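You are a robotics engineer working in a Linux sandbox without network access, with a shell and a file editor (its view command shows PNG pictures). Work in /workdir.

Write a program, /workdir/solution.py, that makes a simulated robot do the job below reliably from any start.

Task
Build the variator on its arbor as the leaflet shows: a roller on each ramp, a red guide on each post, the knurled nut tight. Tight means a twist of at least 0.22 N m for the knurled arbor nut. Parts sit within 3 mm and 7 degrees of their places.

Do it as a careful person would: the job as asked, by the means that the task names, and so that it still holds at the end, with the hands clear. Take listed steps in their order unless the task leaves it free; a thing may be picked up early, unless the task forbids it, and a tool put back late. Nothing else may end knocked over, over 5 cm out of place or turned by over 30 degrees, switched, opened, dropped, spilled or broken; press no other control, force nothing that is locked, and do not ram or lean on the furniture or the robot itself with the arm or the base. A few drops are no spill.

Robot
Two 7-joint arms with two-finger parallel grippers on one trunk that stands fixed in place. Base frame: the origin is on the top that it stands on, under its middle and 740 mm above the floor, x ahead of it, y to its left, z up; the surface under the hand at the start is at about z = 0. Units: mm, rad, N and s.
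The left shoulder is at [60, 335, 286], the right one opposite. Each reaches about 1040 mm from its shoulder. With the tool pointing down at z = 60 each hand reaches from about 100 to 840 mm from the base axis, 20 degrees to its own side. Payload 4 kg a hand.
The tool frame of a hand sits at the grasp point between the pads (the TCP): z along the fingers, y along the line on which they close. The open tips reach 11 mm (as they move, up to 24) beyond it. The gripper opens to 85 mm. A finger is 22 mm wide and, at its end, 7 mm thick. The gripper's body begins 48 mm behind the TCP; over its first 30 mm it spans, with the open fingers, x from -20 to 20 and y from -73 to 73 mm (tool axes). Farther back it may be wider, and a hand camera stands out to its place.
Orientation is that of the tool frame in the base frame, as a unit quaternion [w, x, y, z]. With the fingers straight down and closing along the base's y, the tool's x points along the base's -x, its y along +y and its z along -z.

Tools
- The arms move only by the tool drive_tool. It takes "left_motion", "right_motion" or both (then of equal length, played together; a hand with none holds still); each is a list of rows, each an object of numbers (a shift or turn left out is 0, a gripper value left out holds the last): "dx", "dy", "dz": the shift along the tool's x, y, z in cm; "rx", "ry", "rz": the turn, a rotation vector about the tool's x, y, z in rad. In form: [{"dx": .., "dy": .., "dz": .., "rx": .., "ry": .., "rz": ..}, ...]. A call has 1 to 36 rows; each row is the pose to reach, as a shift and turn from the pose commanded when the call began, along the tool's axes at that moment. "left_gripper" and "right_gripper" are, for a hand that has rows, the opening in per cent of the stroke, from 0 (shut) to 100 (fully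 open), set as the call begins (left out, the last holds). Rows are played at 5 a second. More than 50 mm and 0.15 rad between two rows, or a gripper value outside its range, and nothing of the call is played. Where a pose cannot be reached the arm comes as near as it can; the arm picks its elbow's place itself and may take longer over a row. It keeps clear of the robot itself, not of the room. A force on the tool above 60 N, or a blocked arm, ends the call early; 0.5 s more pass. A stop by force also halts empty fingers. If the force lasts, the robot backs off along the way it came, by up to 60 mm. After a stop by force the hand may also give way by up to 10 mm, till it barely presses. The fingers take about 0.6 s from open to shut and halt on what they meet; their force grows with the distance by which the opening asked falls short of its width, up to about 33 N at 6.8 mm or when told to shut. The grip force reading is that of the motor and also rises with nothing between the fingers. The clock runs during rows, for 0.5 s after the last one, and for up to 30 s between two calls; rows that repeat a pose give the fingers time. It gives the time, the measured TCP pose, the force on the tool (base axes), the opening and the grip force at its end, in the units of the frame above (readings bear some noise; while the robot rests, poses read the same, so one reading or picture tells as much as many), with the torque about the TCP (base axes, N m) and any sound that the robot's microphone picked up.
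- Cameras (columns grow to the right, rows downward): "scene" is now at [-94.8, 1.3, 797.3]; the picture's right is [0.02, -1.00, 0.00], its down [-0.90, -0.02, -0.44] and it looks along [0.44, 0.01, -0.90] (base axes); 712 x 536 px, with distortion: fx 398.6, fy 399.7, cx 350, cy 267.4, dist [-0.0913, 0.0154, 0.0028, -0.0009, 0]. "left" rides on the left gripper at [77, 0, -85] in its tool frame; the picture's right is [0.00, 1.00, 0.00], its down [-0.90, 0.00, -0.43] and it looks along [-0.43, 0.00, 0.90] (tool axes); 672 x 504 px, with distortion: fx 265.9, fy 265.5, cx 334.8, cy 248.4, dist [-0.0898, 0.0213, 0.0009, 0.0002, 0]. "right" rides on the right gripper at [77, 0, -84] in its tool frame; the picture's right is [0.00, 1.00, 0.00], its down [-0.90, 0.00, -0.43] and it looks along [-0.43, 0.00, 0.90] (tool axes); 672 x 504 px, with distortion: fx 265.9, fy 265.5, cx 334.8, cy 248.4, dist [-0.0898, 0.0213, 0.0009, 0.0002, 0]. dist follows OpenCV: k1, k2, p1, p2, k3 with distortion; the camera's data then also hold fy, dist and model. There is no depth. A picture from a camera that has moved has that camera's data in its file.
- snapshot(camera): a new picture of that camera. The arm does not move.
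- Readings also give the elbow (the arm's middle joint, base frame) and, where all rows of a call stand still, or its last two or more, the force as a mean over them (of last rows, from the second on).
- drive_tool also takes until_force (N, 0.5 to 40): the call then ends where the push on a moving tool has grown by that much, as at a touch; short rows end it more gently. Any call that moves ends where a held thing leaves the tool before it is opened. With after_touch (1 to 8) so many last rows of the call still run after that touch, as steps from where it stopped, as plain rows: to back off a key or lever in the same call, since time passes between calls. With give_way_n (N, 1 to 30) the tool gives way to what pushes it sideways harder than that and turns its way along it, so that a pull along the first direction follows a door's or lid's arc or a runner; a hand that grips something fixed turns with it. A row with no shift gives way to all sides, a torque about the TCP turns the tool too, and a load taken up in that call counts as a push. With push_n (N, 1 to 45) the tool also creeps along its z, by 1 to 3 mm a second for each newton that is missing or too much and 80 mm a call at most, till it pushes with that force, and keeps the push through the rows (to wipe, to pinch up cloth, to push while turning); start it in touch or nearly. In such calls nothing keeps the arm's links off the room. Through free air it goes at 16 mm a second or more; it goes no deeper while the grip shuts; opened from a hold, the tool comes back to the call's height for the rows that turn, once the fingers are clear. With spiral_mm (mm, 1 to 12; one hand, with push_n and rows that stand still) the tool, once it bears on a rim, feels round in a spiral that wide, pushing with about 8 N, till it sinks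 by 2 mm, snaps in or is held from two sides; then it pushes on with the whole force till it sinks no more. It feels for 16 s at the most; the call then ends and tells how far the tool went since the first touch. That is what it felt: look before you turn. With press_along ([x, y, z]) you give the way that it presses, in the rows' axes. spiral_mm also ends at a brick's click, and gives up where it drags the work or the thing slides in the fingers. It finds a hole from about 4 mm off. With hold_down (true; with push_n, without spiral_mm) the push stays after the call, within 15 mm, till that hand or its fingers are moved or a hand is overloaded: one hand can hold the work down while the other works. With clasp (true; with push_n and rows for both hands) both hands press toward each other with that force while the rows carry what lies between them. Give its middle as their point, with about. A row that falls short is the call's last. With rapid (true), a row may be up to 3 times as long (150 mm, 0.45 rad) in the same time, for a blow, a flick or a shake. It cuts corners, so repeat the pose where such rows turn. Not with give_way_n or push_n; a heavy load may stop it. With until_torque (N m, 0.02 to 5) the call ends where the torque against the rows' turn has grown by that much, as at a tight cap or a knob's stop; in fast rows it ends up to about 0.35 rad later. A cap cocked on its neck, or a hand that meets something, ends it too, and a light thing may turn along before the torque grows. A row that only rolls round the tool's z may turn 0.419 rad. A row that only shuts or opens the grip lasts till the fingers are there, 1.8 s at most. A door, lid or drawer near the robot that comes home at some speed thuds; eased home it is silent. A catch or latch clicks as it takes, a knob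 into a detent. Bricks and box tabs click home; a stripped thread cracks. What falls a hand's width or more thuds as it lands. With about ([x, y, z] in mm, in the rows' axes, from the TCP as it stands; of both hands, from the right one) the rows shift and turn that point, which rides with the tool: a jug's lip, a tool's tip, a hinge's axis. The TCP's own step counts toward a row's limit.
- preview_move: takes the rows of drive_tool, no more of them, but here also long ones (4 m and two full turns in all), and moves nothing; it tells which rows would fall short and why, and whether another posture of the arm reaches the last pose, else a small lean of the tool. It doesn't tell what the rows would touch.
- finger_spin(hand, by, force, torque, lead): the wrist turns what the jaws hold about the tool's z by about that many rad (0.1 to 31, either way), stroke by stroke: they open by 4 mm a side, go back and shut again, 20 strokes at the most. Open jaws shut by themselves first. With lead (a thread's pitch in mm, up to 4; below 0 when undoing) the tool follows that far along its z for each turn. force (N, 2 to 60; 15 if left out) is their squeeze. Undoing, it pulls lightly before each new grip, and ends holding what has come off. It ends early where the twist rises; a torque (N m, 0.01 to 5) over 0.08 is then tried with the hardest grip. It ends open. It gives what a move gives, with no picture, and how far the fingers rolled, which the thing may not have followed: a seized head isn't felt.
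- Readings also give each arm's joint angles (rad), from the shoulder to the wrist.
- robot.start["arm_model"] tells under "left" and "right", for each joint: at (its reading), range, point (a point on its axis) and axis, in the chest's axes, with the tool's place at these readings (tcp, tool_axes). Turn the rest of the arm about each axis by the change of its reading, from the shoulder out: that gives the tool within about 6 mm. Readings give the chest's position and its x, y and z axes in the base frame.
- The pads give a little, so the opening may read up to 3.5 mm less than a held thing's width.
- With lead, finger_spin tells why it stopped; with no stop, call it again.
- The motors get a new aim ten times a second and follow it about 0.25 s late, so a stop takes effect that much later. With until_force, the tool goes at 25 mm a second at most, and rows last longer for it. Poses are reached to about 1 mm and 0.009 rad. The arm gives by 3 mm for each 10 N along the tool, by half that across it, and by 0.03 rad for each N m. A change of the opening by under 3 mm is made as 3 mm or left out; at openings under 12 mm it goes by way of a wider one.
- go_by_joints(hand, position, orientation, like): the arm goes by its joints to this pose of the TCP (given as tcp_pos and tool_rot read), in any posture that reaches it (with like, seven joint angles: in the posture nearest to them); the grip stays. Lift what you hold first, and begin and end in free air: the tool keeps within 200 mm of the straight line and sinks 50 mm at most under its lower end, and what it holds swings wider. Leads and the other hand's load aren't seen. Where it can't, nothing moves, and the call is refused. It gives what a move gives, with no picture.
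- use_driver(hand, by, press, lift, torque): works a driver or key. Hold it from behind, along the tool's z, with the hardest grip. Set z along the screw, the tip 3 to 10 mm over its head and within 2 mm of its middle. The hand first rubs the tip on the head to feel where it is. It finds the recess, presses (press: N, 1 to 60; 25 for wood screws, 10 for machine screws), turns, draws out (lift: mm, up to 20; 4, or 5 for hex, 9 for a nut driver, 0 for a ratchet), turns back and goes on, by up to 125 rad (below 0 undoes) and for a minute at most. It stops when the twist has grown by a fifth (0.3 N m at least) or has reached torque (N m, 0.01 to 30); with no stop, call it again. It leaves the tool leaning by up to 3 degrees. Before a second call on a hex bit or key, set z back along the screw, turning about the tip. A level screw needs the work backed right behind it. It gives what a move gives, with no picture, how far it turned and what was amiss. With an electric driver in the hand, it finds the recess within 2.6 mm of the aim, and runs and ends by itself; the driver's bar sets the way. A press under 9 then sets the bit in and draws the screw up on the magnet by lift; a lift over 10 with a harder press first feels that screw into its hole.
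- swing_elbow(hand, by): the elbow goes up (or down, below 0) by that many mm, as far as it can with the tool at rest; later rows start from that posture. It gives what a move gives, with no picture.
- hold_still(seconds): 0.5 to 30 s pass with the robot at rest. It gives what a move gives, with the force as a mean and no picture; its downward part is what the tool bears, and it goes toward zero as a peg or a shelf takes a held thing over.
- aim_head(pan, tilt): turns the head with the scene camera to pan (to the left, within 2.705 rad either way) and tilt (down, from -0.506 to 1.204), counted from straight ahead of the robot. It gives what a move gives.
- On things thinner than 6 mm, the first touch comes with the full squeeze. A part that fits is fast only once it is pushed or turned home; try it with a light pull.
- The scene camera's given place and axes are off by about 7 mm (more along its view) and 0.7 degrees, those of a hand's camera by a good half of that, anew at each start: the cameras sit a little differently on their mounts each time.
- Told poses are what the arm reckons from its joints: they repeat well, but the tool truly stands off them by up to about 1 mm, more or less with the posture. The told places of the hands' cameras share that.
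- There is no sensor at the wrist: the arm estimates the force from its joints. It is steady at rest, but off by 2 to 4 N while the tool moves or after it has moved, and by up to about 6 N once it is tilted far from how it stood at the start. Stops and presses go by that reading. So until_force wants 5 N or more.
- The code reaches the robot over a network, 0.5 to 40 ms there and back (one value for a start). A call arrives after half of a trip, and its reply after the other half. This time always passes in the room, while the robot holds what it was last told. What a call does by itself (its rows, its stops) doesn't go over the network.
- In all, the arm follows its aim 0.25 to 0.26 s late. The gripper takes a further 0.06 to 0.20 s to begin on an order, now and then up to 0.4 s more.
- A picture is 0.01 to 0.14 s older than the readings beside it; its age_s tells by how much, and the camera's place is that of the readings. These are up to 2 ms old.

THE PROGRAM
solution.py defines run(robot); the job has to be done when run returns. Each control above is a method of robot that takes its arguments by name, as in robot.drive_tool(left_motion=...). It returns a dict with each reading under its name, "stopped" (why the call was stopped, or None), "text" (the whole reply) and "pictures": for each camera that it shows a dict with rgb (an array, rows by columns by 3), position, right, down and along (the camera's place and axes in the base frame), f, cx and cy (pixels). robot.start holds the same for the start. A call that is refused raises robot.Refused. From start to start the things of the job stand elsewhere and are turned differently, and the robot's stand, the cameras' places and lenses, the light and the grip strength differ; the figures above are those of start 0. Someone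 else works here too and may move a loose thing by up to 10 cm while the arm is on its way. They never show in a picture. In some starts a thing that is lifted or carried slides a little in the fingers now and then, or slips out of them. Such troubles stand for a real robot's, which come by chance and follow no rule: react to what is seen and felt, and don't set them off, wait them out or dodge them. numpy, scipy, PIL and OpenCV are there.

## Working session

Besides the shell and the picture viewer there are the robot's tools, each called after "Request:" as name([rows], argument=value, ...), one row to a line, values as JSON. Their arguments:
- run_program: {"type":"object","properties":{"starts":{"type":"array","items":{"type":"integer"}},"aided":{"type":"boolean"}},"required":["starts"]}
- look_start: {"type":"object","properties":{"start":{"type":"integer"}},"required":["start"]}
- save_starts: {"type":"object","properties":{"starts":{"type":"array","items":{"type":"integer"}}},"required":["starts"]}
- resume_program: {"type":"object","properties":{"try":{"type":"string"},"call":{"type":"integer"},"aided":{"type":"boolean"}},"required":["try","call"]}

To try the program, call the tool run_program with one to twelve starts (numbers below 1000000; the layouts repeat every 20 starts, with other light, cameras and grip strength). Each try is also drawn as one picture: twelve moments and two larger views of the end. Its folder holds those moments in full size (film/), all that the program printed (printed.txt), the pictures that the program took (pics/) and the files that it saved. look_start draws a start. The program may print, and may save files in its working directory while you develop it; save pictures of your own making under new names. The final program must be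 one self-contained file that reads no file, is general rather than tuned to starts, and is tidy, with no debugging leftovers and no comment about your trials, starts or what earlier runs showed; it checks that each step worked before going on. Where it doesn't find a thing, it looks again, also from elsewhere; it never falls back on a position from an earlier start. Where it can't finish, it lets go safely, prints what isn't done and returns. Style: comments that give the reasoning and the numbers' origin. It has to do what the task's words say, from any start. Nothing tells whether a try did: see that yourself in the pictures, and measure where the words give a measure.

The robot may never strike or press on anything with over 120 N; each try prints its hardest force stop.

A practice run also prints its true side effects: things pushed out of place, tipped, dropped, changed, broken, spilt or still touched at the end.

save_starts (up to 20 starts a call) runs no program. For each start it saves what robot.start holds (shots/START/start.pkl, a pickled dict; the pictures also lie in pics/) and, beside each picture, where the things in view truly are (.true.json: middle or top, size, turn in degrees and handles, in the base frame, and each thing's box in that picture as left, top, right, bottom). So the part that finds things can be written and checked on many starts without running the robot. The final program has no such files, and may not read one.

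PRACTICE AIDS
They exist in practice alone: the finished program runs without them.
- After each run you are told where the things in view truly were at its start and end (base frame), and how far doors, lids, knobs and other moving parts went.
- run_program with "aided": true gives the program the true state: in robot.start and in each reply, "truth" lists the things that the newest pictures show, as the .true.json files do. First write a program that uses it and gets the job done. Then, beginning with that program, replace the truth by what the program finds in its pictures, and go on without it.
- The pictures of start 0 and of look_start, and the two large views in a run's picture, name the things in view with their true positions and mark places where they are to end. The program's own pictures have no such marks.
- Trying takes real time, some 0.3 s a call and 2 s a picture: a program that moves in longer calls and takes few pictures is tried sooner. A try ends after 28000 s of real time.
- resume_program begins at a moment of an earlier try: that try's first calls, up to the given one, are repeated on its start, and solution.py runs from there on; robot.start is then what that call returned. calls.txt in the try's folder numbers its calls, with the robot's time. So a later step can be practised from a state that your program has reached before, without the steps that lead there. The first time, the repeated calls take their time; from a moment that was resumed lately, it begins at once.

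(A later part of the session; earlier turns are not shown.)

```bash
cd /workdir && cat src/50_*.py src/60_*.py
```

```text
# ---------------------------------------------------------------- the bench

class Part:
    def __init__(self, kind):
        self.kind = kind
        self.pose = None        # where it was last seen or put
        self.fitted = False     # seen in its seat
        self.tight = False      # the nut only: its twist has been felt
        self.staged = 0         # times that it was set down to be gripped anew


class Bench:
    """What is known of the work place, and the ways of the arms through it."""

    def __init__(self, robot):
        self.arms = [Arm(robot, name) for name in ("left", "right")]
        self.active = None      # the arm that is not parked
        self.parts = [Part(kind) for kind in ORDER for _ in range(kind.count)]
        # The robot's trunk and the arms' feet.
        self.body = [(Shape().tube(0, 55, 0, 800), np.eye(4))]
        self.body += [(Shape().tube(0, 48, 0, 340), pose([*arm.shoulder[:2], 0])) for arm in self.arms]
        self.arbor = self.board = self.leaflet = None
        self.snags = []         # tool poses at which a grip failed, as on a peg or chock, which are not modelled

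    def of(self, kind):
        return [part for part in self.parts if part.kind is kind]

    @property
    def floors(self):
        return [(TABLE, np.eye(4))] + [(BOARD, self.board)] * (self.board is not None)

    @property
    def screens(self):
        """The tall things that no part can lie on."""
        return self.body + [(LEAFLET, self.leaflet)] * (self.leaflet is not None)

    def solids(self, but=None):
        """(shape, pose) of all that stands on the table or the board, but for one part."""
        things = [(ARBOR, self.arbor), (CLEATS, self.arbor)]
        things += [(part.kind.shape, part.pose) for part in self.parts if part is not but]
        return self.screens + [thing for thing in things if thing[1] is not None]

    def floor(self, points):
        """Height of what a part would lie on there: table, board, arbor base, pulley or plate."""
        heights = np.zeros(points.shape[:-1])
        for (low, high, _), T in ((BOARD.boxes[0], self.board), (ARBOR.boxes[0], self.arbor)):
            p = apply(inverse(T), points)[..., :2]
            heights[((p > low[:2]) & (p < high[:2])).all(-1)] = high[2]
        for part, top in zip(self.of(PULLEY) + self.of(PLATE), (11.3, 3.5)):
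            if part.fitted:
                heights[np.linalg.norm(points[..., :2] - part.pose[:2, 3], axis=-1) < 48] = part.pose[2, 3] + top
        return heights

    def room(self, points, solids, least=30.0):
        """Least distance of the points from these solids, as far as it is under least."""
        for shape, T in solids:
            own = apply(inverse(T), points)
            low, high = shape.bounds
            near = own[((own > low - least) & (own < high + least)).all(1)]
            if len(near):
                least = min(least, shape.gap(near).min())
        return least

    def freedom(self, arm, T, width):
        """Room round the hand at a pose, and round what it holds."""
        points = hand_points(int(round(width)))
        if arm.load:
            points = np.vstack([points, apply(inverse(arm.grip), arm.load.kind.cloud)])
        return self.room(apply(T, points), self.floors + self.solids(arm.load))

    def route(self, arm, goal, width):
        """The lowest arch from the arm's pose to goal that is in reach and clear, or None."""
        a, b = arm.polar(arm.aim), arm.polar(goal)
        ends = np.array([self.freedom(arm, T, width) for T in (arm.aim, goal)])
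        limits = np.maximum(arm.stretch(arm.aim[None]), 1) + 0.05
        shares = np.linspace(0, 1, int(np.clip(np.abs((b - a) / (0.05, 20, 20, 0.1, 0.1, 0.2)).max(), 5, 35)) + 1)
        # An arch may also draw the wrist toward 450 mm from the foot, away from the leaflet and the trunk.
        for rise, draw in sorted(grid([0, 25, 60, 110, 170], [0, 0.5, 1]), key=lambda arch: arch @ (1, 45)):
            def path(s):
                values = a + (b - a) * s * s * (3 - 2 * s)
                values[1:3] += np.sin(PI * s) * np.array([draw * (450 - values[1]), rise])
                return arm.unpolar(values)
            poses = np.array([path(s) for s in shares[1:]])
            # The arm lags and cuts corners, so it keeps 18 mm off things, except near the ends.
            ways = np.linalg.norm(poses[:, None, :3, 3] - [arm.aim[:3, 3], goal[:3, 3]], axis=2)
            needs = np.minimum((ends + 0.15 * ways).min(1), 19) - 1
            if ((arm.stretch(poses) < limits).all()
                    and all(self.freedom(arm, T, width) > need for T, need in zip(poses, needs))
                    and arm.allowed(poses)):
                return path
        return None

    def travel(self, arm, goal, width=None):
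        """Take an arm to goal; one arm works at a time, so the other is parked first."""
        if self.active not in (None, arm):
            self.park(self.active)
        self.active, widest = arm, max(arm.width, width or 0)
        path = self.route(arm, goal, widest)
        if path is None:
            # No single arch does it, so the way is split at an easy pose high above the bench.
            bearing, _, _, _, _, roll = (arm.polar(arm.aim) + arm.polar(goal)) / 2
            path = self.route(arm, arm.unpolar((bearing, 420, 200, 0, 0, roll)), widest)
            if path is not None:
                arm.follow(path)
                path = self.route(arm, goal, widest)
        if path is None:
            raise Miss(f"no clear way for the {arm.name} arm")
        arm.follow(path, width)

    def park(self, arm):
        """Out to its own side, where it is clear of the work and out of the pictures."""
        self.travel(arm, arm.facing(arm.shoulder + (250, arm.side * 250, 0)))
        self.active = None


# ---------------------------------------------------------------- the arbor and the cameras

def blobs(mask, least=4):
    """Middles of a mask's patches in pixels, the largest first."""
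    _, _, stats, middles = cv2.connectedComponentsWithStats(mask.astype(np.uint8))
    return [middles[k] for k in np.argsort(-stats[:, 4]) if k and stats[k, 4] >= least]


def find_arbor(view):
    """The arbor's pose in a picture from the head, or None. Its base is the one large blue thing."""
    best, found = 0.4, None
    for pixel in blobs(view.layer("colour", "blue") > 0.5, 300)[:8]:
        x, y, _ = view.onto(pixel, 28)
        poses = [pose((x, y, 0), (0, 0, yaw)) for yaw in steps(0.7, 0.05)]
        T = search(ARBOR, poses, grid(steps(24, 2), steps(24, 2), [0]), [view], 1.0)[0][1]
        T = fit(ARBOR, T, [view], (5, 5, 0, 0, 0, 0.05))
        score = match(ARBOR, T, [view])
        if score > best:
            best, found = score, T
    return found


def find_leaflet(view, arbor):
    """The leaflet's pose in the arbor's axes, from a picture from the head.

    That camera's told pose is rough, so the board's outline serves as the ruler."""
    board = fit(BOARD, arbor, [view], (3, 3, 15, 0.01, 0.01, 0.02), 6)
    poses = [board @ pose((x, y, 0), (0, 0, yaw))
             for x, y, yaw in grid(np.arange(120, 260, 20), steps(200, 40), steps(0.2, 0.04))]
    found = search(LEAFLET, poses, grid(steps(10, 3.3), steps(20, 4), [0]), [view], 1.5)[:8]
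    found = [fit(LEAFLET, T, [view], (10, 10, 1, 0.005, 0.01, 0.03), 4) for _, T in found]
    return inverse(board) @ max(found, key=lambda T: match(LEAFLET, T, [view]))


# Roll, lean and the arbor's place in tool axes for the views that measure a hand camera's mount.
# Rolls show its place across the tool, leans its place along it, and offsets how it is turned.
MOUNT_VIEWS = [(0.0, (0, 0), (45, 0, 150)), (0.0, (0, 0), (40, 95, 125)), (0.0, (0, 0), (40, -95, 125)),
               (0.9, (0.3, 0), (55, 0, 125)), (1.9, (0, 0), (25, 30, 135)), (0.4, (0, 0.35), (60, -30, 125)),
               (-0.9, (-0.3, 0), (55, 0, 125)), (-1.9, (0, 0), (25, -30, 135))]


def adjust(views, guesses, fix, arbor):
    """The camera's mount and the arbor's pose that agree best with all views. Corrects the views."""
    sights = []
    for view, seen in zip(views, guesses):
        for pixels in (6, 2):
            seen = fit(ARBOR, seen, [view], (10, 10, 10, 0.03, 0.03, 0.03), pixels)
        rows, _, weights = edge_equations(ARBOR, seen, view, 1.5)
        # A view errs by its edges (a pixel each) and by the arm's own pose (0.3 mm, 2 mrad).
        doubt = np.linalg.inv(rows.T * weights @ rows + 1e-3 * np.eye(6))
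        doubt += np.diag(np.repeat([0.3, 0.002], 3) ** 2)
        sights.append((view, seen, np.linalg.cholesky(np.linalg.inv(doubt)).T))

    def poses(p):
        return pose(p[:3], p[3:6]), pose((*p[6:8], 0), (0, 0, p[8]))

    def misfit(p):
        fix, arbor = poses(p)
        errors = [p[:6] / (4, 4, 6, 0.01, 0.01, 0.01)]
        for view, seen, weight in sights:
            due = view.pose @ inverse(view.told @ fix) @ arbor
            errors.append(weight @ np.r_[due[:3, 3] - seen[:3, 3], rotvec(due @ inverse(seen))])
        return np.concatenate(errors)

    start = np.r_[fix[:3, 3], rotvec(fix), arbor[:2, 3], heading(arbor[:3, 0])]
    fix, arbor = poses(least_squares(misfit, start, x_scale="jac", loss="huber", f_scale=2.0).x)
    for view in views:
        view.pose = view.told @ fix
    return fix, arbor


def calibrate(bench, arm):
    """Measure a hand camera's mount and the arbor's pose together.

    The told mount is off by about 5 mm, and the guides have half a millimetre of play."""
    views, arbor = [], bench.arbor
    for roll, lean, place in MOUNT_VIEWS:
        try:
            bench.travel(arm, arm.facing(apply(arbor, (0, 0, 28)), roll, lean) @ shift(*np.negative(place)), 85)
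        except Miss:
            continue
        view = arm.look()
        near = steps(15 if views else 39, 1.5)
        score, seen = search(ARBOR, [arbor @ spin(z=yaw) for yaw in steps(0.04, 0.02)],
                             grid(near, near, [0]), [view], 1.5)[0]
        if score > 0.12:
            arm.fix, arbor = adjust(views + [view], [arbor] * len(views) + [seen], arm.fix, arbor)
            views.append(view)
    views = [view for view in views if match(ARBOR, arbor, [view]) > 0.35]
    if len(views) < 4:
        raise Miss(f"the {arm.name} camera did not see the arbor well enough")
    arm.fix, bench.arbor = adjust(views, [arbor] * len(views), arm.fix, arbor)


# ---------------------------------------------------------------- finding parts

PEG = 8.0       # some parts are laid out on pegs this high
SEEN = 0.27     # true parts match by 0.35 to 0.8, other things by under 0.2


def right_colour(kind, T, views, others):
    """Whether a part of this kind at this pose has its colour in the views, and no other."""
    core, values = apply(T, 0.6 * kind.cloud), [np.zeros((1, 2))]
    for view in views:
        pixels = view.project(core[view.sees(core, others)])[None]
        if pixels.size:
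            values.append(np.stack([sample(view.layer("colour", name), pixels)[0] for name in ("red", "yellow")], 1))
    red, yellow = np.vstack(values).mean(0)
    # Bare brass mirrors its surroundings, so the spacer does not look yellow from every side.
    return (red > 0.4) == (kind is GUIDE) and (kind is SPACER or (yellow > 0.4) == (kind is ROLLER))


def identify(bench, part, poses, views, reach, rise):
    """The best pose of a part in the views, near one of poses: up to reach beside, rise above or below.

    Gives (match, pose)."""
    kind, others = part.kind, bench.solids(part)
    spot = poses[0][:3, 3]
    pixel = min(np.linalg.norm(view.eye - spot) / view.focal[0] for view in views)      # in mm
    step = max(2 * pixel, reach / 8)
    offsets = grid(steps(reach, step), steps(reach, step), steps(rise, 1.5 * step))
    around = spot + grid(*[steps(1, 0.5)] * 3) * (kind.radius + reach)
    blocking = [(shape, T) for shape, T in others if any(
        shape.hides(apply(inverse(T), around), apply(inverse(T), view.eye), 5).any() for view in views)]
    best = 0.0, None
    for _, T in search(kind.shape, poses, offsets, views, round(0.6 * step / pixel, 1), blocking)[:6]:
        T = search(kind.shape, [T], grid(*[steps(step, step / 2)] * 3), views, 0.8, blocking)[0][1]
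        T = fit(kind.shape, T, views, (2, 2, 2, 0.1, 0.1, 0.1), 3.0, blocking)
        score = match(kind.shape, T, views, blocking)
        # A part seldom leans, so it is taken to lie flat unless that fits clearly worse.
        up = min((T[:3, :3] @ rest[2, :3] for rest in kind.rests), key=slant)
        if kind.round and slant(T[:3, 2]) > 2.5:
            up = -T[:3, 2]
        elif kind.round and abs(T[2, 2]) < 0.3:
            up = unit(UP - T[:3, 2] * T[2, 2])
        if slant(up) < 0.3:
            flat = pose(T[:3, 3], pose(turn=unit(np.cross(up, UP)) * slant(up))[:3, :3] @ T[:3, :3])
            flat = fit(kind.shape, flat, views, (2, 2, 2, 0, 0, 0.1), 2.0, blocking)
            # What it lies on, the floor or a peg, gives its height better than the pictures do.
            gap = apply(flat, kind.cloud)[:, 2].min() - bench.floor(flat[None, :3, 3])[0]
            for rest in (0, PEG):
                if abs(gap - rest) < 1.8:
                    flat = fit(kind.shape, shift(z=rest - gap) @ flat, views, (2, 2, 0, 0, 0, 0.1), 2.0, blocking)
            flat_score = match(kind.shape, flat, views, blocking)
            if flat_score > (0.95 if slant(up) > 0.12 else 0.8) * score:
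                score, T = max(score, flat_score) + 0.01, flat
        # It can neither sink into other things nor float higher than a peg.
        if (score > best[0] and -2.5 < bench.room(apply(T, kind.cloud), bench.floors + others) < PEG + 2.5
                and right_colour(kind, T, views, blocking)):
            best = score, kind.tidy(T)
    return best


def track_stack(bench, views):
    """Measure the fitted pulley and plate anew: they turn freely, and take other parts along."""
    # The first guide locks the plate to the pulley.
    locked = any(guide.fitted for guide in bench.of(GUIDE))
    for kinds in [(PULLEY, BOSS, ROLLER, PLATE, GUIDE)] if locked else [(PULLEY, BOSS, ROLLER), (PLATE,)]:
        part = bench.of(kinds[0])[0]
        if part.fitted:
            shape, others = part.kind.shape, bench.solids(part)
            turned = [part.pose @ spin(z=turn) for turn in steps(0.3, 0.03)]
            T = max(turned, key=lambda T: match(shape, T, views, others))
            T = fit(shape, T, views, (0.5, 0.5, 0, 0, 0, 0.03), 3, others)
            _log('  ' + part.kind.name, T[:3, 3] - part.pose[:3, 3], '%.1f -> %.1f deg' % (np.degrees(heading(part.pose[:3, 0])), np.degrees(heading(T[:3, 0]))), '%.2f' % match(shape, T, views, others))  #DEV
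            moved = T @ inverse(part.pose)
            for rider in bench.parts:
                if rider.fitted and rider.kind in kinds:
                    rider.pose = moved @ rider.pose


class Survey:
    """Views from above, laid together as maps of the bench: of clutter, of red and of yellow."""

    CELL = 3.0

    def __init__(self, bench, views):
        self.bench, self.views = bench, views
        xs, ys = np.arange(0, 800, self.CELL), steps(720, self.CELL)
        self.ground = grid(xs, ys, [0]).reshape(len(xs), len(ys), 3)
        self.ground[..., 2] = bench.floor(self.ground)
        points = self.ground + 10 * UP                  # about the height of a small part's middle
        self.maps = {name: np.zeros(points.shape[:2]) for name in (None, "red", "yellow")}
        weights, self.cover = np.full(points.shape[:2], 1e-3), np.zeros(points.shape[:2])
        for view in views:
            pixels, distance = view.project(points), np.linalg.norm(points - view.eye, axis=2)
            seen = view.within(pixels) & (distance < 620)
            seen[seen] = view.sees(points[seen], bench.screens)
            seen = cv2.erode(seen.astype(np.uint8), np.ones((3, 3)))
            # Near views count most: they are sharper and look down more steeply.
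            weight = seen * (300 / distance) ** 4
            weights += weight
            self.cover += seen
            for name, total in self.maps.items():
                total += weight * sample(view.layer("colour", name) if name else view.layer("clutter"), pixels)
        for total in self.maps.values():
            total /= weights

    def sightings(self, part):
        """Where the views may show this part, apart from the known ones: (match, pose), best first."""
        kind, bench = part.kind, self.bench
        level = cv2.GaussianBlur(self.maps[kind.colour], (0, 0), 0.45 * kind.radius / self.CELL)
        peaks = (level == maximum_filter(level, 5)) & (level > (0.15 if kind.count > 1 else 0.07)) & (self.cover >= 2)
        spots = self.ground[peaks][np.argsort(-level[peaks])]
        for other in bench.parts:
            if other is not part and other.pose is not None and (not other.fitted or other.kind is kind):
                spots = spots[np.hypot(*(spots - other.pose[:3, 3]).T[:2]) > other.kind.radius]
        found = []
        for spot in spots[:4 if kind.radius > 30 else 10]:
            around = spot + grid(steps(12, 12), steps(12, 12), [12])
            views = [view for view in self.views if view.sees(around, bench.screens).mean() > 0.7]
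            views = sorted(views, key=lambda view: np.linalg.norm(view.eye - spot))[:4]
            if len(views) >= 2:
                # At the board's edge it may lie on the table or the board; on that, also on a peg.
                spot[2] = 10 if spot[2] < 20 else spot[2] + 5
                poses = [kind.lying(turn, spot) for turn in kind.turns(kind.round and not kind.colour)]
                score, T = identify(bench, part, poses, views, 9 if kind.colour else 18, 11)
                if score > 0.6 * SEEN:
                    found.append((score, T))
        return sorted(found, key=lambda r: -r[0])

    @cached_property
    def bare_spots(self):
        """Level places on the table or the board where nothing was seen, at least 55 mm apart."""
        size = np.ones((23, 23))                        # 69 mm: a small part and the fingers round it
        x, y, height = self.ground.transpose(2, 0, 1)
        bare = (cv2.dilate(height, size) == cv2.erode(height, size)) & (height < 20) & (self.cover >= 2)
        bare &= (x > 100) & (x < 600) & (np.abs(y) < 520)      # well inside the table's edges
        clutter = np.where(bare, cv2.dilate(self.maps[None], size), 1)[::3, ::3].ravel()
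        chosen = []
        for spot in self.ground[::3, ::3].reshape(-1, 3)[np.argsort(clutter)[:(clutter < 0.16).sum()]]:
            if not chosen or np.linalg.norm(chosen - spot, axis=1).min() > 55:
                chosen.append(spot)
        return chosen


# Bearings from an arm's foot (toward its own side) and distances of the views from above.
SURVEY_ROUNDS = [[(-1.2, 300), (-0.72, 430), (-0.35, 300), (0.05, 430), (0.55, 320)],
                 [(-1.35, 360), (-0.95, 500), (-0.55, 350), (-0.2, 560), (0.15, 320), (0.45, 560), (1.0, 380)]]


class Finder:
    """Looks for parts: first where they are thought to be, then round there, then everywhere."""

    def __init__(self, bench):
        self.bench = bench
        self.survey = None
        self.rounds = 0

    def overview(self, arm):
        views = []
        for bearing, distance in SURVEY_ROUNDS[self.rounds % 2]:
            point = apply(pose(arm.shoulder * (1, 1, 0), (0, 0, arm.side * bearing)), (distance, 0, 220))
            try:
                self.bench.travel(arm, arm.facing(point), 85)
            except Miss:
                continue
            views.append(arm.look())
        return views

    def take_stock(self, views):
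        """Find all loose parts anew. The plainest kinds go first, and so rule out their places."""
        self.survey, self.rounds = Survey(self.bench, views), self.rounds + 1
        for part in self.bench.parts:
            part.pose = part.pose if part.fitted else None
        for kind in (PULLEY, PLATE, GUIDE, SPACER, ROLLER, WASHER, NUT, BOSS):
            missing = [part for part in self.bench.of(kind) if not part.fitted]
            for score, T in self.survey.sightings(missing[0]) if missing else ():
                known = [part.pose for part in self.bench.of(kind) if part.pose is not None]
                if missing and score > SEEN * (0.6 if kind is GUIDE else 1) and all(apart(T, other) > kind.radius for other in known):
                    missing.pop().pose = T

    def close_ups(self, point, part, scale=1.0):
        """Three views of a point from different sides, by whichever arm gets there best."""
        bench, options = self.bench, []
        around, solids = point + grid(*[steps(8, 8)] * 2, [4]), bench.solids(part)
        for arm, roll, lean, far in product(bench.arms, steps(2.1, 0.7), ((0, 0), (0, 0.35), (0, 0.7), (0, -0.3)),
                                            (65, 95, 130)):
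            T = arm.facing(point, roll, lean)
            poses = np.array([T @ shift(-x * scale, -y * scale, -far * scale) for x, y in ((25, 55), (75, 0), (25, -55))])
            cost = (arm.strain(poses).max() + (arm is not bench.active) + far / 40 + 1.5 * abs(lean[1])
                    + 0.15 * abs(roll - arm.polar(arm.aim)[5]) + min(arm.strain(T[None])[0], 1.5))
            if cost < np.inf:
                options.append((cost, arm, poses))
        rated = []
        for cost, arm, poses in sorted(options, key=lambda option: option[0]):
            if len(rated) < 12 and all(bench.freedom(arm, T, 85) > 14 for T in poses):
                hidden = np.mean([np.any([shape.hides(apply(inverse(S), around), apply(inverse(S) @ T, CAMERA), -1)
                                          for shape, S in solids], axis=0) for T in poses])
                rated.append((cost + 4 * hidden, arm, poses))
        for _, arm, poses in sorted(rated, key=lambda option: option[0])[:4]:
            views = []
            try:
                for T in sorted((poses, poses[::-1]), key=lambda order: apart(order[0], arm.aim))[0]:
                    bench.travel(arm, T, 85)
                    views.append(arm.look())
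                return views
            except Miss:
                continue
        raise Miss(f"no view of the {part.kind.name}")

    def recheck(self, views):
        """Rollers and guides lie loose in their seats; one that the views miss there has to be looked for."""
        bench = self.bench
        for part in bench.of(GUIDE if bench.of(PLATE)[0].fitted else ROLLER):
            others = bench.solids(part)
            if part.fitted and sum(len(visible_edges(part.kind.shape, part.pose, view, others)[0]) for view in views) > 120:
                T = fit(part.kind.shape, part.pose, views, (0.7, 0.7, 0.7, 0.02, 0.02, 0.02), 3, others)
                _log('     re %.2f' % match(part.kind.shape, T, views, others), (T - part.pose)[:3, 3])  #DEV
                part.fitted = match(part.kind.shape, T, views, others) > SEEN

    def confirm(self, part, T):
        """Look closely for a part near a pose; note where it is, and tell whether it was there."""
        kind, middle = part.kind, apply(T, part.kind.middle)
        views = self.close_ups(middle, part)
        if apart(T, self.bench.arbor) < 60:
            track_stack(self.bench, views)
        best = SEEN, None
        for thorough in (False, True):
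            poses = [T] + [pose(middle) @ turn @ pose(-kind.middle) for turn in kind.turns(thorough)]
            found = identify(self.bench, part, poses, views, 14 if thorough else 6, 8 if thorough else 4)
            best = max(best, found, key=lambda result: result[0])
            # A fair match that is much as expected needs no search through all turns.
            if best[0] > 1.6 * SEEN and differ(nearest_twin(kind, best[1], T), best[1])[1] < 0.2:
                break
        if best[1] is None:
            return False
        part.pose = best[1]
        part.match = best[0]  #DEV
        if apart(T, self.bench.arbor) < 60:
            self.recheck(views)
        return True

    def locate(self, part):
        """Make sure of a part's pose, wherever it has got to."""
        last = part.pose
        if last is not None:
            if self.confirm(part, last):
                return
            print(f"The {part.kind.name} is not where it was; looking round there.")
            part.pose = None
            nearby = Survey(self.bench, self.close_ups(last[:3, 3], part, 2.2))
            if any(self.confirm(part, T) for _, T in nearby.sightings(part)[:2]):
                return
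        print(f"Looking for the {part.kind.name} all over the bench.")
        arms = sorted(self.bench.arms, key=lambda arm: arm is not self.bench.active)
        self.take_stock([view for arm in arms for view in self.overview(arm)])
        part.pose = None
        if not any(self.confirm(part, T) for _, T in self.survey.sightings(part)[:4]):
            raise Miss(f"the {part.kind.name} was not found")
```

```bash
cd /workdir && cat src/70_*.py src/80_*.py
```

```text
# ---------------------------------------------------------------- planning

SHAFT_TOP = 114.0
# Heights on the arbor: its collar ends at 52 mm, and each part adds its own thickness.
STACK = {SPACER: 54.5, BOSS: 73.5, PULLEY: 57.0, PLATE: 90.0, WASHER: 103.5, NUT: 112.5}
# What a part can catch on as it comes down: the pocket's walls, the post, or else the shaft's top.
CATCH = {ROLLER: STACK[PULLEY] + 19.1, GUIDE: STACK[PULLEY] + 41}
STEEPEST = 1.06     # lean of the tool, 60 degrees: beyond it the finger links meet the table
PICK_PLAY = 7       # the jaws open this much wider than a part to come down round it


def nearest_twin(kind, T, seat):
    """Of all the turns in which a part fills the seat alike, the one nearest to the pose T."""
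    if kind.round:
        axis = seat[:3, 2] * (1 if seat[:3, 2] @ T[:3, 2] >= 0 else -1)
        turn = unit(np.cross(T[:3, 2], axis)) * np.arccos(min(1.0, T[:3, 2] @ axis))
        return pose(seat[:3, 3], pose(turn=turn)[:3, :3] @ T[:3, :3])
    return min(seat @ kind.twins, key=lambda S: differ(S, T)[1])


def seats(bench, kind):
    """The places where parts of this kind belong."""
    pulley, plate = bench.of(PULLEY)[0].pose, bench.of(PLATE)[0].pose
    if kind is ROLLER:
        # It comes to rest at the foot of its ramp, 25 mm from the axis; the fingers need 1.5 mm more.
        return [pulley @ pocket @ shift(26.5, 0, 20.3) @ spin(x=PI / 2) for pocket in SIXTHS]
    if kind is GUIDE:
        # Its slot has to take the post and its foot the plate's notch, so it goes midway between them.
        midway = blend(pulley @ shift(z=33), nearest_twin(PLATE, pulley, plate), 0.5)
        return [midway @ post @ shift(38.4, 0, 3.5) for post in THIRDS]
    turn = heading((pulley if kind is PLATE else bench.arbor)[:3, 0])
    return [pose(bench.arbor[:3, 3] + STACK[kind] * UP, (0, 0, turn))]


def free_seats(bench, kind):
    taken = [part.pose for part in bench.of(kind) if part.fitted]
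    return [seat for seat in seats(bench, kind) if all(apart(seat, T) > 8 for T in taken)]


def way_out(tool):
    """The most upward way along which open pads slide off a part."""
    return unit(UP - tool[:3, 1] * tool[2, 1])


class Station:
    """Where a part is gripped or let go: a cost for each hold at each of the part's poses there.

    Reach and lean are rated for all at once; the slow test for clearance is made only of the favourites."""

    def __init__(self, bench, arm, part, holds, usable, poses, costs, lean, play, drop=0.0):
        self.bench, self.part, self.holds, self.poses = bench, part, holds, np.array(poses)
        self.play, self.drop = play, drop       # how much wider the jaws open; how high it may be let go
        self.rises = {}
        self.costs = np.full((len(holds), len(poses)), np.inf, np.float32)
        frames, ups = np.array([grip for grip, _, _ in holds]), self.poses[:, 2, :3].T
        leans, slopes = np.arccos(np.clip(-frames[:, :3, 2] @ ups, -1, 1)), np.abs(frames[:, :3, 1] @ ups)
        hold, place = np.nonzero(usable[:, None] & (leans <= lean) & (slopes < 0.5))
        tools = self.poses[place] @ frames[hold]
        # The lowest corner of the pads shows at once which holds would reach into the floor.
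        tips = np.array([fingertip(width) for _, width, _ in holds])[hold]
        lowest = tools[:, 2, 3] + tips * tools[:, 2, 2] - 11 * np.abs(tools[:, 2, 0])
        above = lowest + drop > bench.floor(self.poses[:, :3, 3])[place]
        hold, place, tools = hold[above], place[above], tools[above]
        self.usual = 0.6 + 0.2 * drop            # stands for the cost of clearance until that is tested
        self.costs[hold, place] = (np.broadcast_to(costs, len(poses))[place] + self.usual + arm.strain(tools)
                                   + 2 * leans[hold, place] + 2.5 * leans[hold, place] ** 4 + 3 * slopes[hold, place])
        self.least = self.costs.min(1)

    def clearance(self, T, grip, width):
        """The cost of bringing the hand here: infinite if it would touch anything."""
        bench, tool = self.bench, T @ grip
        others, ground = bench.solids(self.part), bench.floors
        if bench.room(apply(tool, hand_points(round(width))), ground + others, 1) < 0.4:
            return np.inf
        opened = apply(tool, hand_points(round(width + self.play)))
        swept = np.vstack([opened + rise * way_out(tool) for rise in (0, 8, 22)])
        if bench.room(swept, ground + [(self.part.kind.shape, T)], 1) < 0.4:
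            return np.inf
        room = bench.room(swept, others, 6)
        snags = sum(apart(tool, snag) < 12 and abs(tool[:3, 1] @ snag[:3, 1]) > 0.9 for snag in bench.snags)
        return 0.15 * (6 - room) + 3 * snags if room > 0.4 else np.inf

    def settle(self, hold):
        """Test the favourite for a hold. Gives (the part's pose, its rise) if that was tested before."""
        which = hold, self.costs[hold].argmin()
        T, (grip, width, _) = self.poses[which[1]], self.holds[hold]
        if which in self.rises:
            return T, self.rises[which]
        best = np.inf, 0.0
        for rise in np.arange(self.drop, -0.1, -0.75):
            cost = self.clearance(shift(z=rise) @ T, grip, width) + 0.25 * rise
            if cost >= best[0]:
                break
            best = cost, rise
        self.costs[which] += best[0] - self.usual
        self.rises[which], self.least[hold] = best[1], self.costs[hold].min()
        return None


def cheapest(choices):
    """The best of (arm, costs of the holds, stations): (cost, arm, hold, stations, their results), or None."""
    while True:
        totals = [costs + sum(station.least for station in stations) for _, costs, stations in choices]
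        best = int(np.argmin([total.min() for total in totals]))
        hold, (arm, _, stations) = int(totals[best].argmin()), choices[best]
        if totals[best][hold] == np.inf:
            return None
        results = []
        for station in stations:
            results.append(station.settle(hold))
            if results[-1] is None:
                break
        else:
            return totals[best][hold], arm, hold, stations, results


def ease_of_regrip(bench, kind, turn, spot):
    """The cost of taking a part up again that is set down so, with the arm that suits it."""
    lean = slant(turn[:3, 2]) / 2 * (kind is not ROLLER)
    if lean < 0.3:
        return min(arm.strain(arm.facing(spot + 30 * UP)[None])[0] for arm in bench.arms)
    # To be stood up it is gripped from half way toward its top, with the camera on the low side.
    tool = pose(spot + 12 * UP, (0, 0, heading(turn[:3, 2]))) @ spin(y=lean) @ OUTWARD @ shift(z=-24)
    cost = min(arm.strain(tool[None])[0] for arm in bench.arms)
    clear = cost < np.inf and bench.room(apply(tool, hand_points(24)), bench.floors + bench.solids(), 4) > 3
    return cost if clear else np.inf


def goals(bench, part, spots):
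    """Where a part may be put, the best sorts first: (least cost, poses, their costs, lean, play, drop)."""
    kind = part.kind
    # The nut is spun by the wrist, so the tool has to stand along the shaft. Between the posts and the
    # other rollers there is room only for upright fingers that open by a millimetre each.
    lean, play = {ROLLER: (0.12, 2), NUT: (0.12, 8)}.get(kind, (0.55, 6))
    shifts = (0, -1, 1) if kind is ROLLER else (0,)         # a roller finds the foot of its ramp by itself
    poses = [seat @ shift(x) @ kind.twins for seat in free_seats(bench, kind) for x in shifts]
    yield 0.0, np.vstack(poses), 0.0, lean, play, kind.drop

    def like(turn):
        if kind.round:
            return abs(abs(part.pose[2, 2]) - abs(turn[2, 2])) < 0.1
        return part.pose[2, :3] @ turn[2, :3] > 0.95

    ready = kind.rests[0]
    again = 3 * like(ready) + 20 * (like(ready) and part.staged > 0)
    # Let go at a tilt of 15 degrees, well short of toppling, a part rocks back onto its foot.
    tipped = [spin(y=a) for a in (0.26, -0.26)] + [spin(x=a) for a in (0.26, -0.26)] * (not kind.round)
    sorts = [(2.0 + again, [ready]), (6.0 + again, [T @ ready for T in tipped] * (not like(ready))),
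             (14.0, [turn for turn in kind.rests[1:] if not like(turn)] * (not like(ready) and not kind.round)),
             (26.0, [turn for turn in kind.rests[1:] if like(turn)])]
    for least, rests in sorted(sorts, key=lambda sort: sort[0]):
        poses, costs = [], []
        for rest, yaw in product(rests, yaws(16)):
            lying = kind.lying(yaw @ rest, (0, 0, 0)) @ (kind.twins if kind is ROLLER else kind.twins[::24])
            for spot in spots:
                way = apart(part.pose, pose(spot)) + apart(pose(spot), bench.arbor)
                cost = ease_of_regrip(bench, kind, yaw @ rest, spot) + way / 700
                if cost < 4:
                    poses.extend(pose(spot) @ lying)
                    costs.extend([least + cost] * len(lying))
        if poses:
            yield least, poses, costs, STEEPEST, PICK_PLAY, 0.75


class Plan:
    """How a part is moved once: to its seat, or to a bare spot where it can be gripped better."""

    def __init__(self, bench, part, spots, holder=None):
        """With a holder, that arm has the part already and only its goal is chosen."""
        kind = part.kind
        holds = [(holder.grip, holder.span, 0.0)] if holder else kind.holds
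        costs, everyone = np.array([cost for _, _, cost in holds]), np.ones(len(holds), bool)
        picks = {holder: []} if holder else {
            arm: [Station(bench, arm, part, holds, everyone, part.pose @ kind.twins,
                          0.6 * (arm is not bench.active), STEEPEST, PICK_PLAY)] for arm in bench.arms}
        best, choices = None, []
        for least, *goal in goals(bench, part, spots):
            if best and best[0] < least + 2:
                break
            for arm, pick in picks.items():
                usable = np.isfinite(pick[0].least) if pick else everyone
                choices.append((arm, costs, pick + [Station(bench, arm, part, holds, usable, *goal)]))
            best = cheapest(choices)
            if best and best[0] < 4:
                break
        if best is None:
            raise Miss(f"no way was found to move the {kind.name}")
        self.cost, self.arm, hold, stations, results = best
        grip, self.span, _ = holds[hold]
        self.grip = grip if holder else inverse(part.pose) @ results[0][0] @ grip
        goal, self.rise = results[-1]
        self.goal = goal @ grip @ inverse(self.grip)
        self.play = stations[-1].play
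        self.seating = apart(self.goal, bench.arbor) < 50
        self.catch = CATCH.get(kind, SHAFT_TOP) - apply(self.goal, kind.cloud)[:, 2].min() - self.rise


# ---------------------------------------------------------------- the job

# Outward and sideways offsets of the aim, for further tries at a seat with half a millimetre of play.
NUDGES = [(0, 0), (0, 0), (0, 0.7), (0, -0.7), (0.8, 0), (-0.8, 0), (0.8, 1.2), (0.8, -1.2)]


HEAD_AIMS = [(0.0, 1.1), (0.3, 1.0), (-0.3, 1.0), (0.0, 0.8)]      # pan and tilt; the first shows the whole table


class Job:
    def __init__(self, robot):
        self.robot, self.bench = robot, Bench(robot)
        self.finder = Finder(self.bench)
        self.spots = []         # bare places to set parts down

    def get_bearings(self):
        """Find the arbor and the leaflet, measure the cameras' mounts and look for all parts."""
        bench = self.bench
        for arm in bench.arms:
            bench.park(arm)
        for pan, tilt in HEAD_AIMS:
            self.robot.aim_head(pan=pan, tilt=tilt)
            view = View(self.robot.snapshot(camera="scene")["pictures"]["scene"])
            arbor = find_arbor(view)
            if arbor is not None:
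                break
        else:
            raise Miss("the arbor was not found")
        leaflet = find_leaflet(view, arbor)
        bench.arbor, bench.board, bench.leaflet = arbor, arbor, arbor @ leaflet
        views = []
        for arm in bench.arms[::-1]:
            calibrate(bench, arm)
            bench.board, bench.leaflet = bench.arbor, bench.arbor @ leaflet
            _log(arm.name, 'fix', arm.fix[:3, 3], rotvec(arm.fix) * 100, 'arbor', bench.arbor[:3, 3], heading(bench.arbor[:3, 0]) * 100, 'leaflet', bench.leaflet[:3, 3], heading(bench.leaflet[:3, 0]) * 100)  #DEV
            views += self.finder.overview(arm)
        self.finder.take_stock(views)
        self.spots = self.finder.survey.bare_spots

    def plan(self, part, holder=None):
        bench = self.bench
        spots = [spot for spot in self.spots if bench.room(spot + grid([0], [0], [10, 60]), bench.solids(part)) >= 30]
        return Plan(bench, part, spots, holder)

    # -- one move of a part

    def take(self, part, plan):
        bench, arm, kind = self.bench, plan.arm, part.kind
        tool = part.pose @ plan.grip
        above = pose(32 * way_out(tool))
        bench.travel(arm, above @ tool, plan.span + PICK_PLAY)
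        # The last look before the grip is taken in the same posture, so the arm's own errors drop out.
        view, others = arm.look(), bench.solids(part)
        T = fit(kind.shape, part.pose, [view], (1, 1, 0, 0, 0, 0.04), 4, others)
        score = match(kind.shape, T, [view], others)
        _log('  hover', T[:3, 3] - part.pose[:3, 3], 'score %.2f' % score)  #DEV
        if score < 0.7 * SEEN:
            raise Miss(f"the {kind.name} is no longer where it was")
        part.pose, tool = T, T @ plan.grip
        arm.move(blend(tool, above @ tool, 0.75), pace=0.2)
        arm.feel(tool, way_out(tool), 10, 4)
        if (arm.tcp[:3, 3] - tool[:3, 3]) @ way_out(tool) > 1.5:
            bench.snags.append(tool)
            raise Miss(f"the fingers met something beside the {kind.name}")
        # The pads will centre the part and square it up; along them it stays as it stands.
        off = inverse(tool) @ arm.tcp
        arm.jaws(0)
        _log('  grip', arm.tcp[:3, 3] - tool[:3, 3], 'width', arm.width, plan.span, arm.force)  #DEV
        arm.grip, arm.span, arm.load = plan.grip @ shift(off[0, 3], 0, off[2, 3]), plan.span, part
        if not arm.holding():
            arm.load = None
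            bench.snags.append(tool)
            raise Miss(f"the jaws shut to {arm.width:.0f} mm on the {kind.name}")
        arm.move(shift(z=30) @ arm.aim, pace=0.15)
        arm.look()  #DEV
        _held(arm)  #DEV

    def check_load(self, arm, view):
        """Look how the part sits in the fingers, where it may have slid."""
        kind = arm.load.kind
        if not arm.holding():
            raise Miss(f"the {kind.name} has slipped out of the fingers")
        held, axes, has_slid = arm.tcp @ inverse(arm.grip), arm.tcp[:3, :3], False
        T = fit(kind.shape, held, [view], (0.4, 0.25, 0.25, 0.004, 0.01, 0.01), 3, axes=axes)
        score = match(kind.shape, T, [view])
        # Between the pads it can slide in their plane and turn about the line of the grip.
        pads = arm.tcp @ shift(z=fingertip(arm.span) - 3)
        poses = [pads @ spin(y=turn) @ inverse(pads) @ held for turn in steps(0.6, 0.06)]
        for _, S in search(kind.shape, poses, grid(steps(1.5, 0.75), [0], steps(9, 0.75)) @ axes.T, [view], 0.8)[:3]:
            S = fit(kind.shape, S, [view], (0.5, 0.25, 1.5, 0.004, 0.06, 0.01), 2, axes=axes)
            slid = match(kind.shape, S, [view])
            # A shift along the line of sight hardly shows, and a small part can be fitted wrongly that way.
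            shown = view.project(apply(nearest_twin(kind, T, S), kind.cloud)) - view.project(apply(T, kind.cloud))
            if np.linalg.norm(shown, axis=1).mean() < 2.5:
                continue
            if slid > score:  #DEV
                _log('     alt %.2f' % slid, (inverse(arm.tcp) @ S - inverse(arm.grip))[:3, 3], axes.T @ rotvec(S @ inverse(held)) * 100)  #DEV
            if slid > 1.2 * score + 0.05:
                T, score, has_slid = S, (slid - 0.05) / 1.2, True
        _log('  load %.2f' % score, (inverse(arm.tcp) @ T - inverse(arm.grip))[:3, 3], axes.T @ rotvec(T @ inverse(held)) * 100, 'w', arm.width)  #DEV
        _held(arm)  #DEV
        arm.grip, arm.load.pose = inverse(T) @ arm.tcp, T
        if has_slid:
            raise Miss(f"the {kind.name} has slid in the fingers")

    def check_arbor(self, arm, view):
        """Measure the arbor, and the pulley and the plate on it, from where the arm now stands."""
        bench = self.bench
        shape, known = (PULLEY.shape, bench.of(PULLEY)[0].pose) if arm.load.kind is ROLLER else (ARBOR, bench.arbor)
        others = [thing for thing in bench.solids() if thing[0] not in (shape, CLEATS)]
        moved = pose((fit(shape, known, [view], (1, 1, 0, 0, 0, 0.01), 3, others) - known)[:3, 3])
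        _log('  stack', moved[:3, 3])  #DEV
        bench.arbor = moved @ bench.arbor
        for part in bench.parts:
            if part.fitted:
                part.pose = moved @ part.pose
        track_stack(bench, [view])

    def aim_at(self, arm, plan):
        """Look at the load and its goal, and give the tool's pose for letting go."""
        def seat():
            return min(free_seats(self.bench, part.kind), key=lambda S: apart(S, plan.goal))

        part, view = arm.load, arm.look()
        self.check_load(arm, view)
        if plan.seating:
            before = seat()
            self.check_arbor(arm, view)
            plan.goal = seat() @ inverse(before) @ plan.goal
        return shift(z=plan.rise) @ nearest_twin(part.kind, part.pose, plan.goal) @ arm.grip

    def lower(self, arm, tool, catch):
        """Go down to a pose; the load may meet something from catch above it. Tell how far it stays short."""
        height = arm.aim[2, 3] - tool[2, 3]
        arm.move(shift(z=max(height - 2, catch + 3)) @ tool, pace=0.2)
        if height > catch + 7:
            arm.feel(shift(z=catch + 3) @ tool, UP, 12, 4)
        _log('  pause', arm.tcp[:3, 3] - tool[:3, 3])  #DEV
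        # A millimetre more than needed makes sure that the part bears, or that its bevel guides it in.
        touched = arm.feel(shift(z=-1.2) @ tool, UP, 12, np.clip(catch / 4, 2, 4))
        _log('  down', touched, arm.tcp[:3, 3] - tool[:3, 3], arm.force)  #DEV
        return arm.tcp[2, 3] - tool[2, 3]

    def insert(self, arm, plan, tool):
        """Bring the load down into its seat."""
        kind = arm.load.kind
        if kind in STACK:
            # The shaft stands firm, so a part that catches on it can feel its way round.
            short = self.lower(arm, tool, plan.catch)
            for _ in range(3):
                if short < 3:
                    return
                arm.look()  #DEV
                arm.read(self.robot.drive_tool(**arm.rows([arm.aim]), push_n=10, spiral_mm=3,
                                               press_along=(-arm.aim[2, :3]).tolist()))
                short = arm.tcp[2, 3] - tool[2, 3]
                _log('  spiral', arm.tcp[:3, 3] - tool[:3, 3], arm.force)  #DEV
            if short < 3:
                return
        else:
            # The pulley would only be dragged round by that, so the part is lifted and aimed anew.
            for outward, sideways in NUDGES:
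                radial = spin(z=heading((plan.goal - self.bench.arbor)[:3, 3]))
                if self.lower(arm, pose(apply(radial, (outward, sideways, 0))) @ tool, plan.catch) < min(3, 0.35 * plan.catch):
                    return
                arm.look()  #DEV
                arm.move(shift(z=plan.catch + 10) @ tool, pace=0.2)
                tool = self.aim_at(arm, plan)
        raise Miss(f"the {kind.name} did not go into its seat")

    def put(self, arm, plan=None):
        bench, part = self.bench, arm.load
        # A seat is so narrow that the hold counts as it really turned out.
        if plan is None or plan.seating:
            plan = self.plan(part, arm)
        foot = apply(plan.goal, part.kind.cloud)[:, 2].min()
        height = SHAFT_TOP + 12 - foot if plan.seating else 25
        bench.travel(arm, shift(z=height) @ plan.goal @ arm.grip)
        tool = self.aim_at(arm, plan)
        _log('  put', 'seat' if plan.seating else 'stage', (tool @ inverse(arm.grip))[:3, 3], 'rise', plan.rise, 'lean %.2f' % slant(-tool[:3, 2]))  #DEV
        if not plan.seating:
            self.lower(arm, shift(z=0.9) @ tool, 2)
            part.staged += 1
        elif part.kind is NUT:
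            return self.screw_on(arm, tool)
        else:
            self.insert(arm, plan, tool)
        arm.look()  #DEV
        part.pose, arm.load = shift(z=-plan.rise) @ tool @ inverse(arm.grip), None
        arm.jaws(arm.span + plan.play)
        arm.move(pose(max(height, 25) * way_out(arm.aim)) @ arm.aim, pace=0.2)

    def screw_on(self, arm, tool):
        part = arm.load
        arm.move(shift(z=arm.aim[2, 3] - tool[2, 3] - 3) @ tool, pace=0.2)
        touched = arm.feel(tool, UP, 6, 1.5)
        _log('  nut down', touched, arm.tcp[:3, 3] - tool[:3, 3], arm.force)  #DEV
        arm.look()  #DEV
        for _ in range(5):
            reply = arm.read(self.robot.finger_spin(hand=arm.name, by=20, lead=1.25, torque=0.33))
            _log('  spin', arm.tcp[:3, 3] - tool[:3, 3], arm.force, arm.width, {k: v for k, v in reply.items() if not k.startswith(('left', 'right', 'text', 'truth', 'chest', 'head'))})  #DEV
            arm.look()  #DEV
            _held(arm)  #DEV
            if reply["stopped"]:
                break
        part.pose, arm.load = tool @ inverse(arm.grip), None
        arm.move(shift(z=30) @ arm.aim, pace=0.2)

    def note_if_seated(self, part):
        """Mark a part as fitted if it was seen well within the 3 mm and 7 degrees of a free seat."""
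        kind = part.kind
        for seat in free_seats(self.bench, kind):
            seat = nearest_twin(kind, part.pose, seat @ shift(-1.3 * (kind is ROLLER)))
            way, angle = differ(part.pose, seat)
            if way < 10:  #DEV
                _log('  seat off', part.pose[:3, 3] - seat[:3, 3], 'angle %.1f' % np.degrees(angle))  #DEV
            if way < 2.3 and angle < 0.1:
                turn = heading((part.pose @ inverse(seat))[:3, 0]) * (kind in (PULLEY, PLATE))
                part.pose, part.fitted = seat @ spin(z=turn), True
        return part.fitted

    def recover(self):
        """After a miss: note a lost part, loosen empty jaws, and draw the hand up out of the work."""
        bench, arm = self.bench, self.bench.active
        if arm is None:
            return
        if arm.load and not arm.holding():
            part, arm.load = arm.load, None
            under = (arm.tcp @ inverse(arm.grip))[:3, 3]
            part.pose = part.kind.lying(part.kind.rests[0], [*under[:2], bench.floor(under[None])[0]])
        if not arm.load:
            arm.jaws(arm.width + 3)
        if bench.freedom(arm, arm.aim, arm.width) < 12:
            arm.move(pose(40 * way_out(arm.aim)) @ arm.aim, pace=0.2)

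    def fit_part(self, part):
        for _ in range(10):
            try:
                arm, plan = self.bench.active, None
                if not (arm and arm.load):
                    self.finder.locate(part)
                    _found(part)  #DEV
                    if self.note_if_seated(part):
                        return
                    plan = self.plan(part)
                    _log('  plan', plan.arm.name, 'cost %.1f' % plan.cost, 'span', plan.span, 'seat' if plan.seating else 'stage', 'rise', plan.rise, 'lean %.2f' % slant(-(part.pose @ plan.grip)[:3, 2]), inverse(plan.grip)[:3, 3])  #DEV
                    self.take(part, plan)
                self.put(self.bench.active, plan)
            except Miss as miss:
                print(miss)
                self.recover()
        raise RuntimeError("gave up")


def run(robot):
    job = Job(robot)
    if not _restore(job):  #DEV
        job.get_bearings()  #DEV
    _checkpoint(job)  #DEV
    for _ in range(25):
        todo = [part for part in job.bench.parts if not part.fitted]
        if not todo:
            break
        job.fit_part(todo[0])
        _checkpoint(job)  #DEV
    _after(job)  #DEV
    job.bench.park(job.bench.active)
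```

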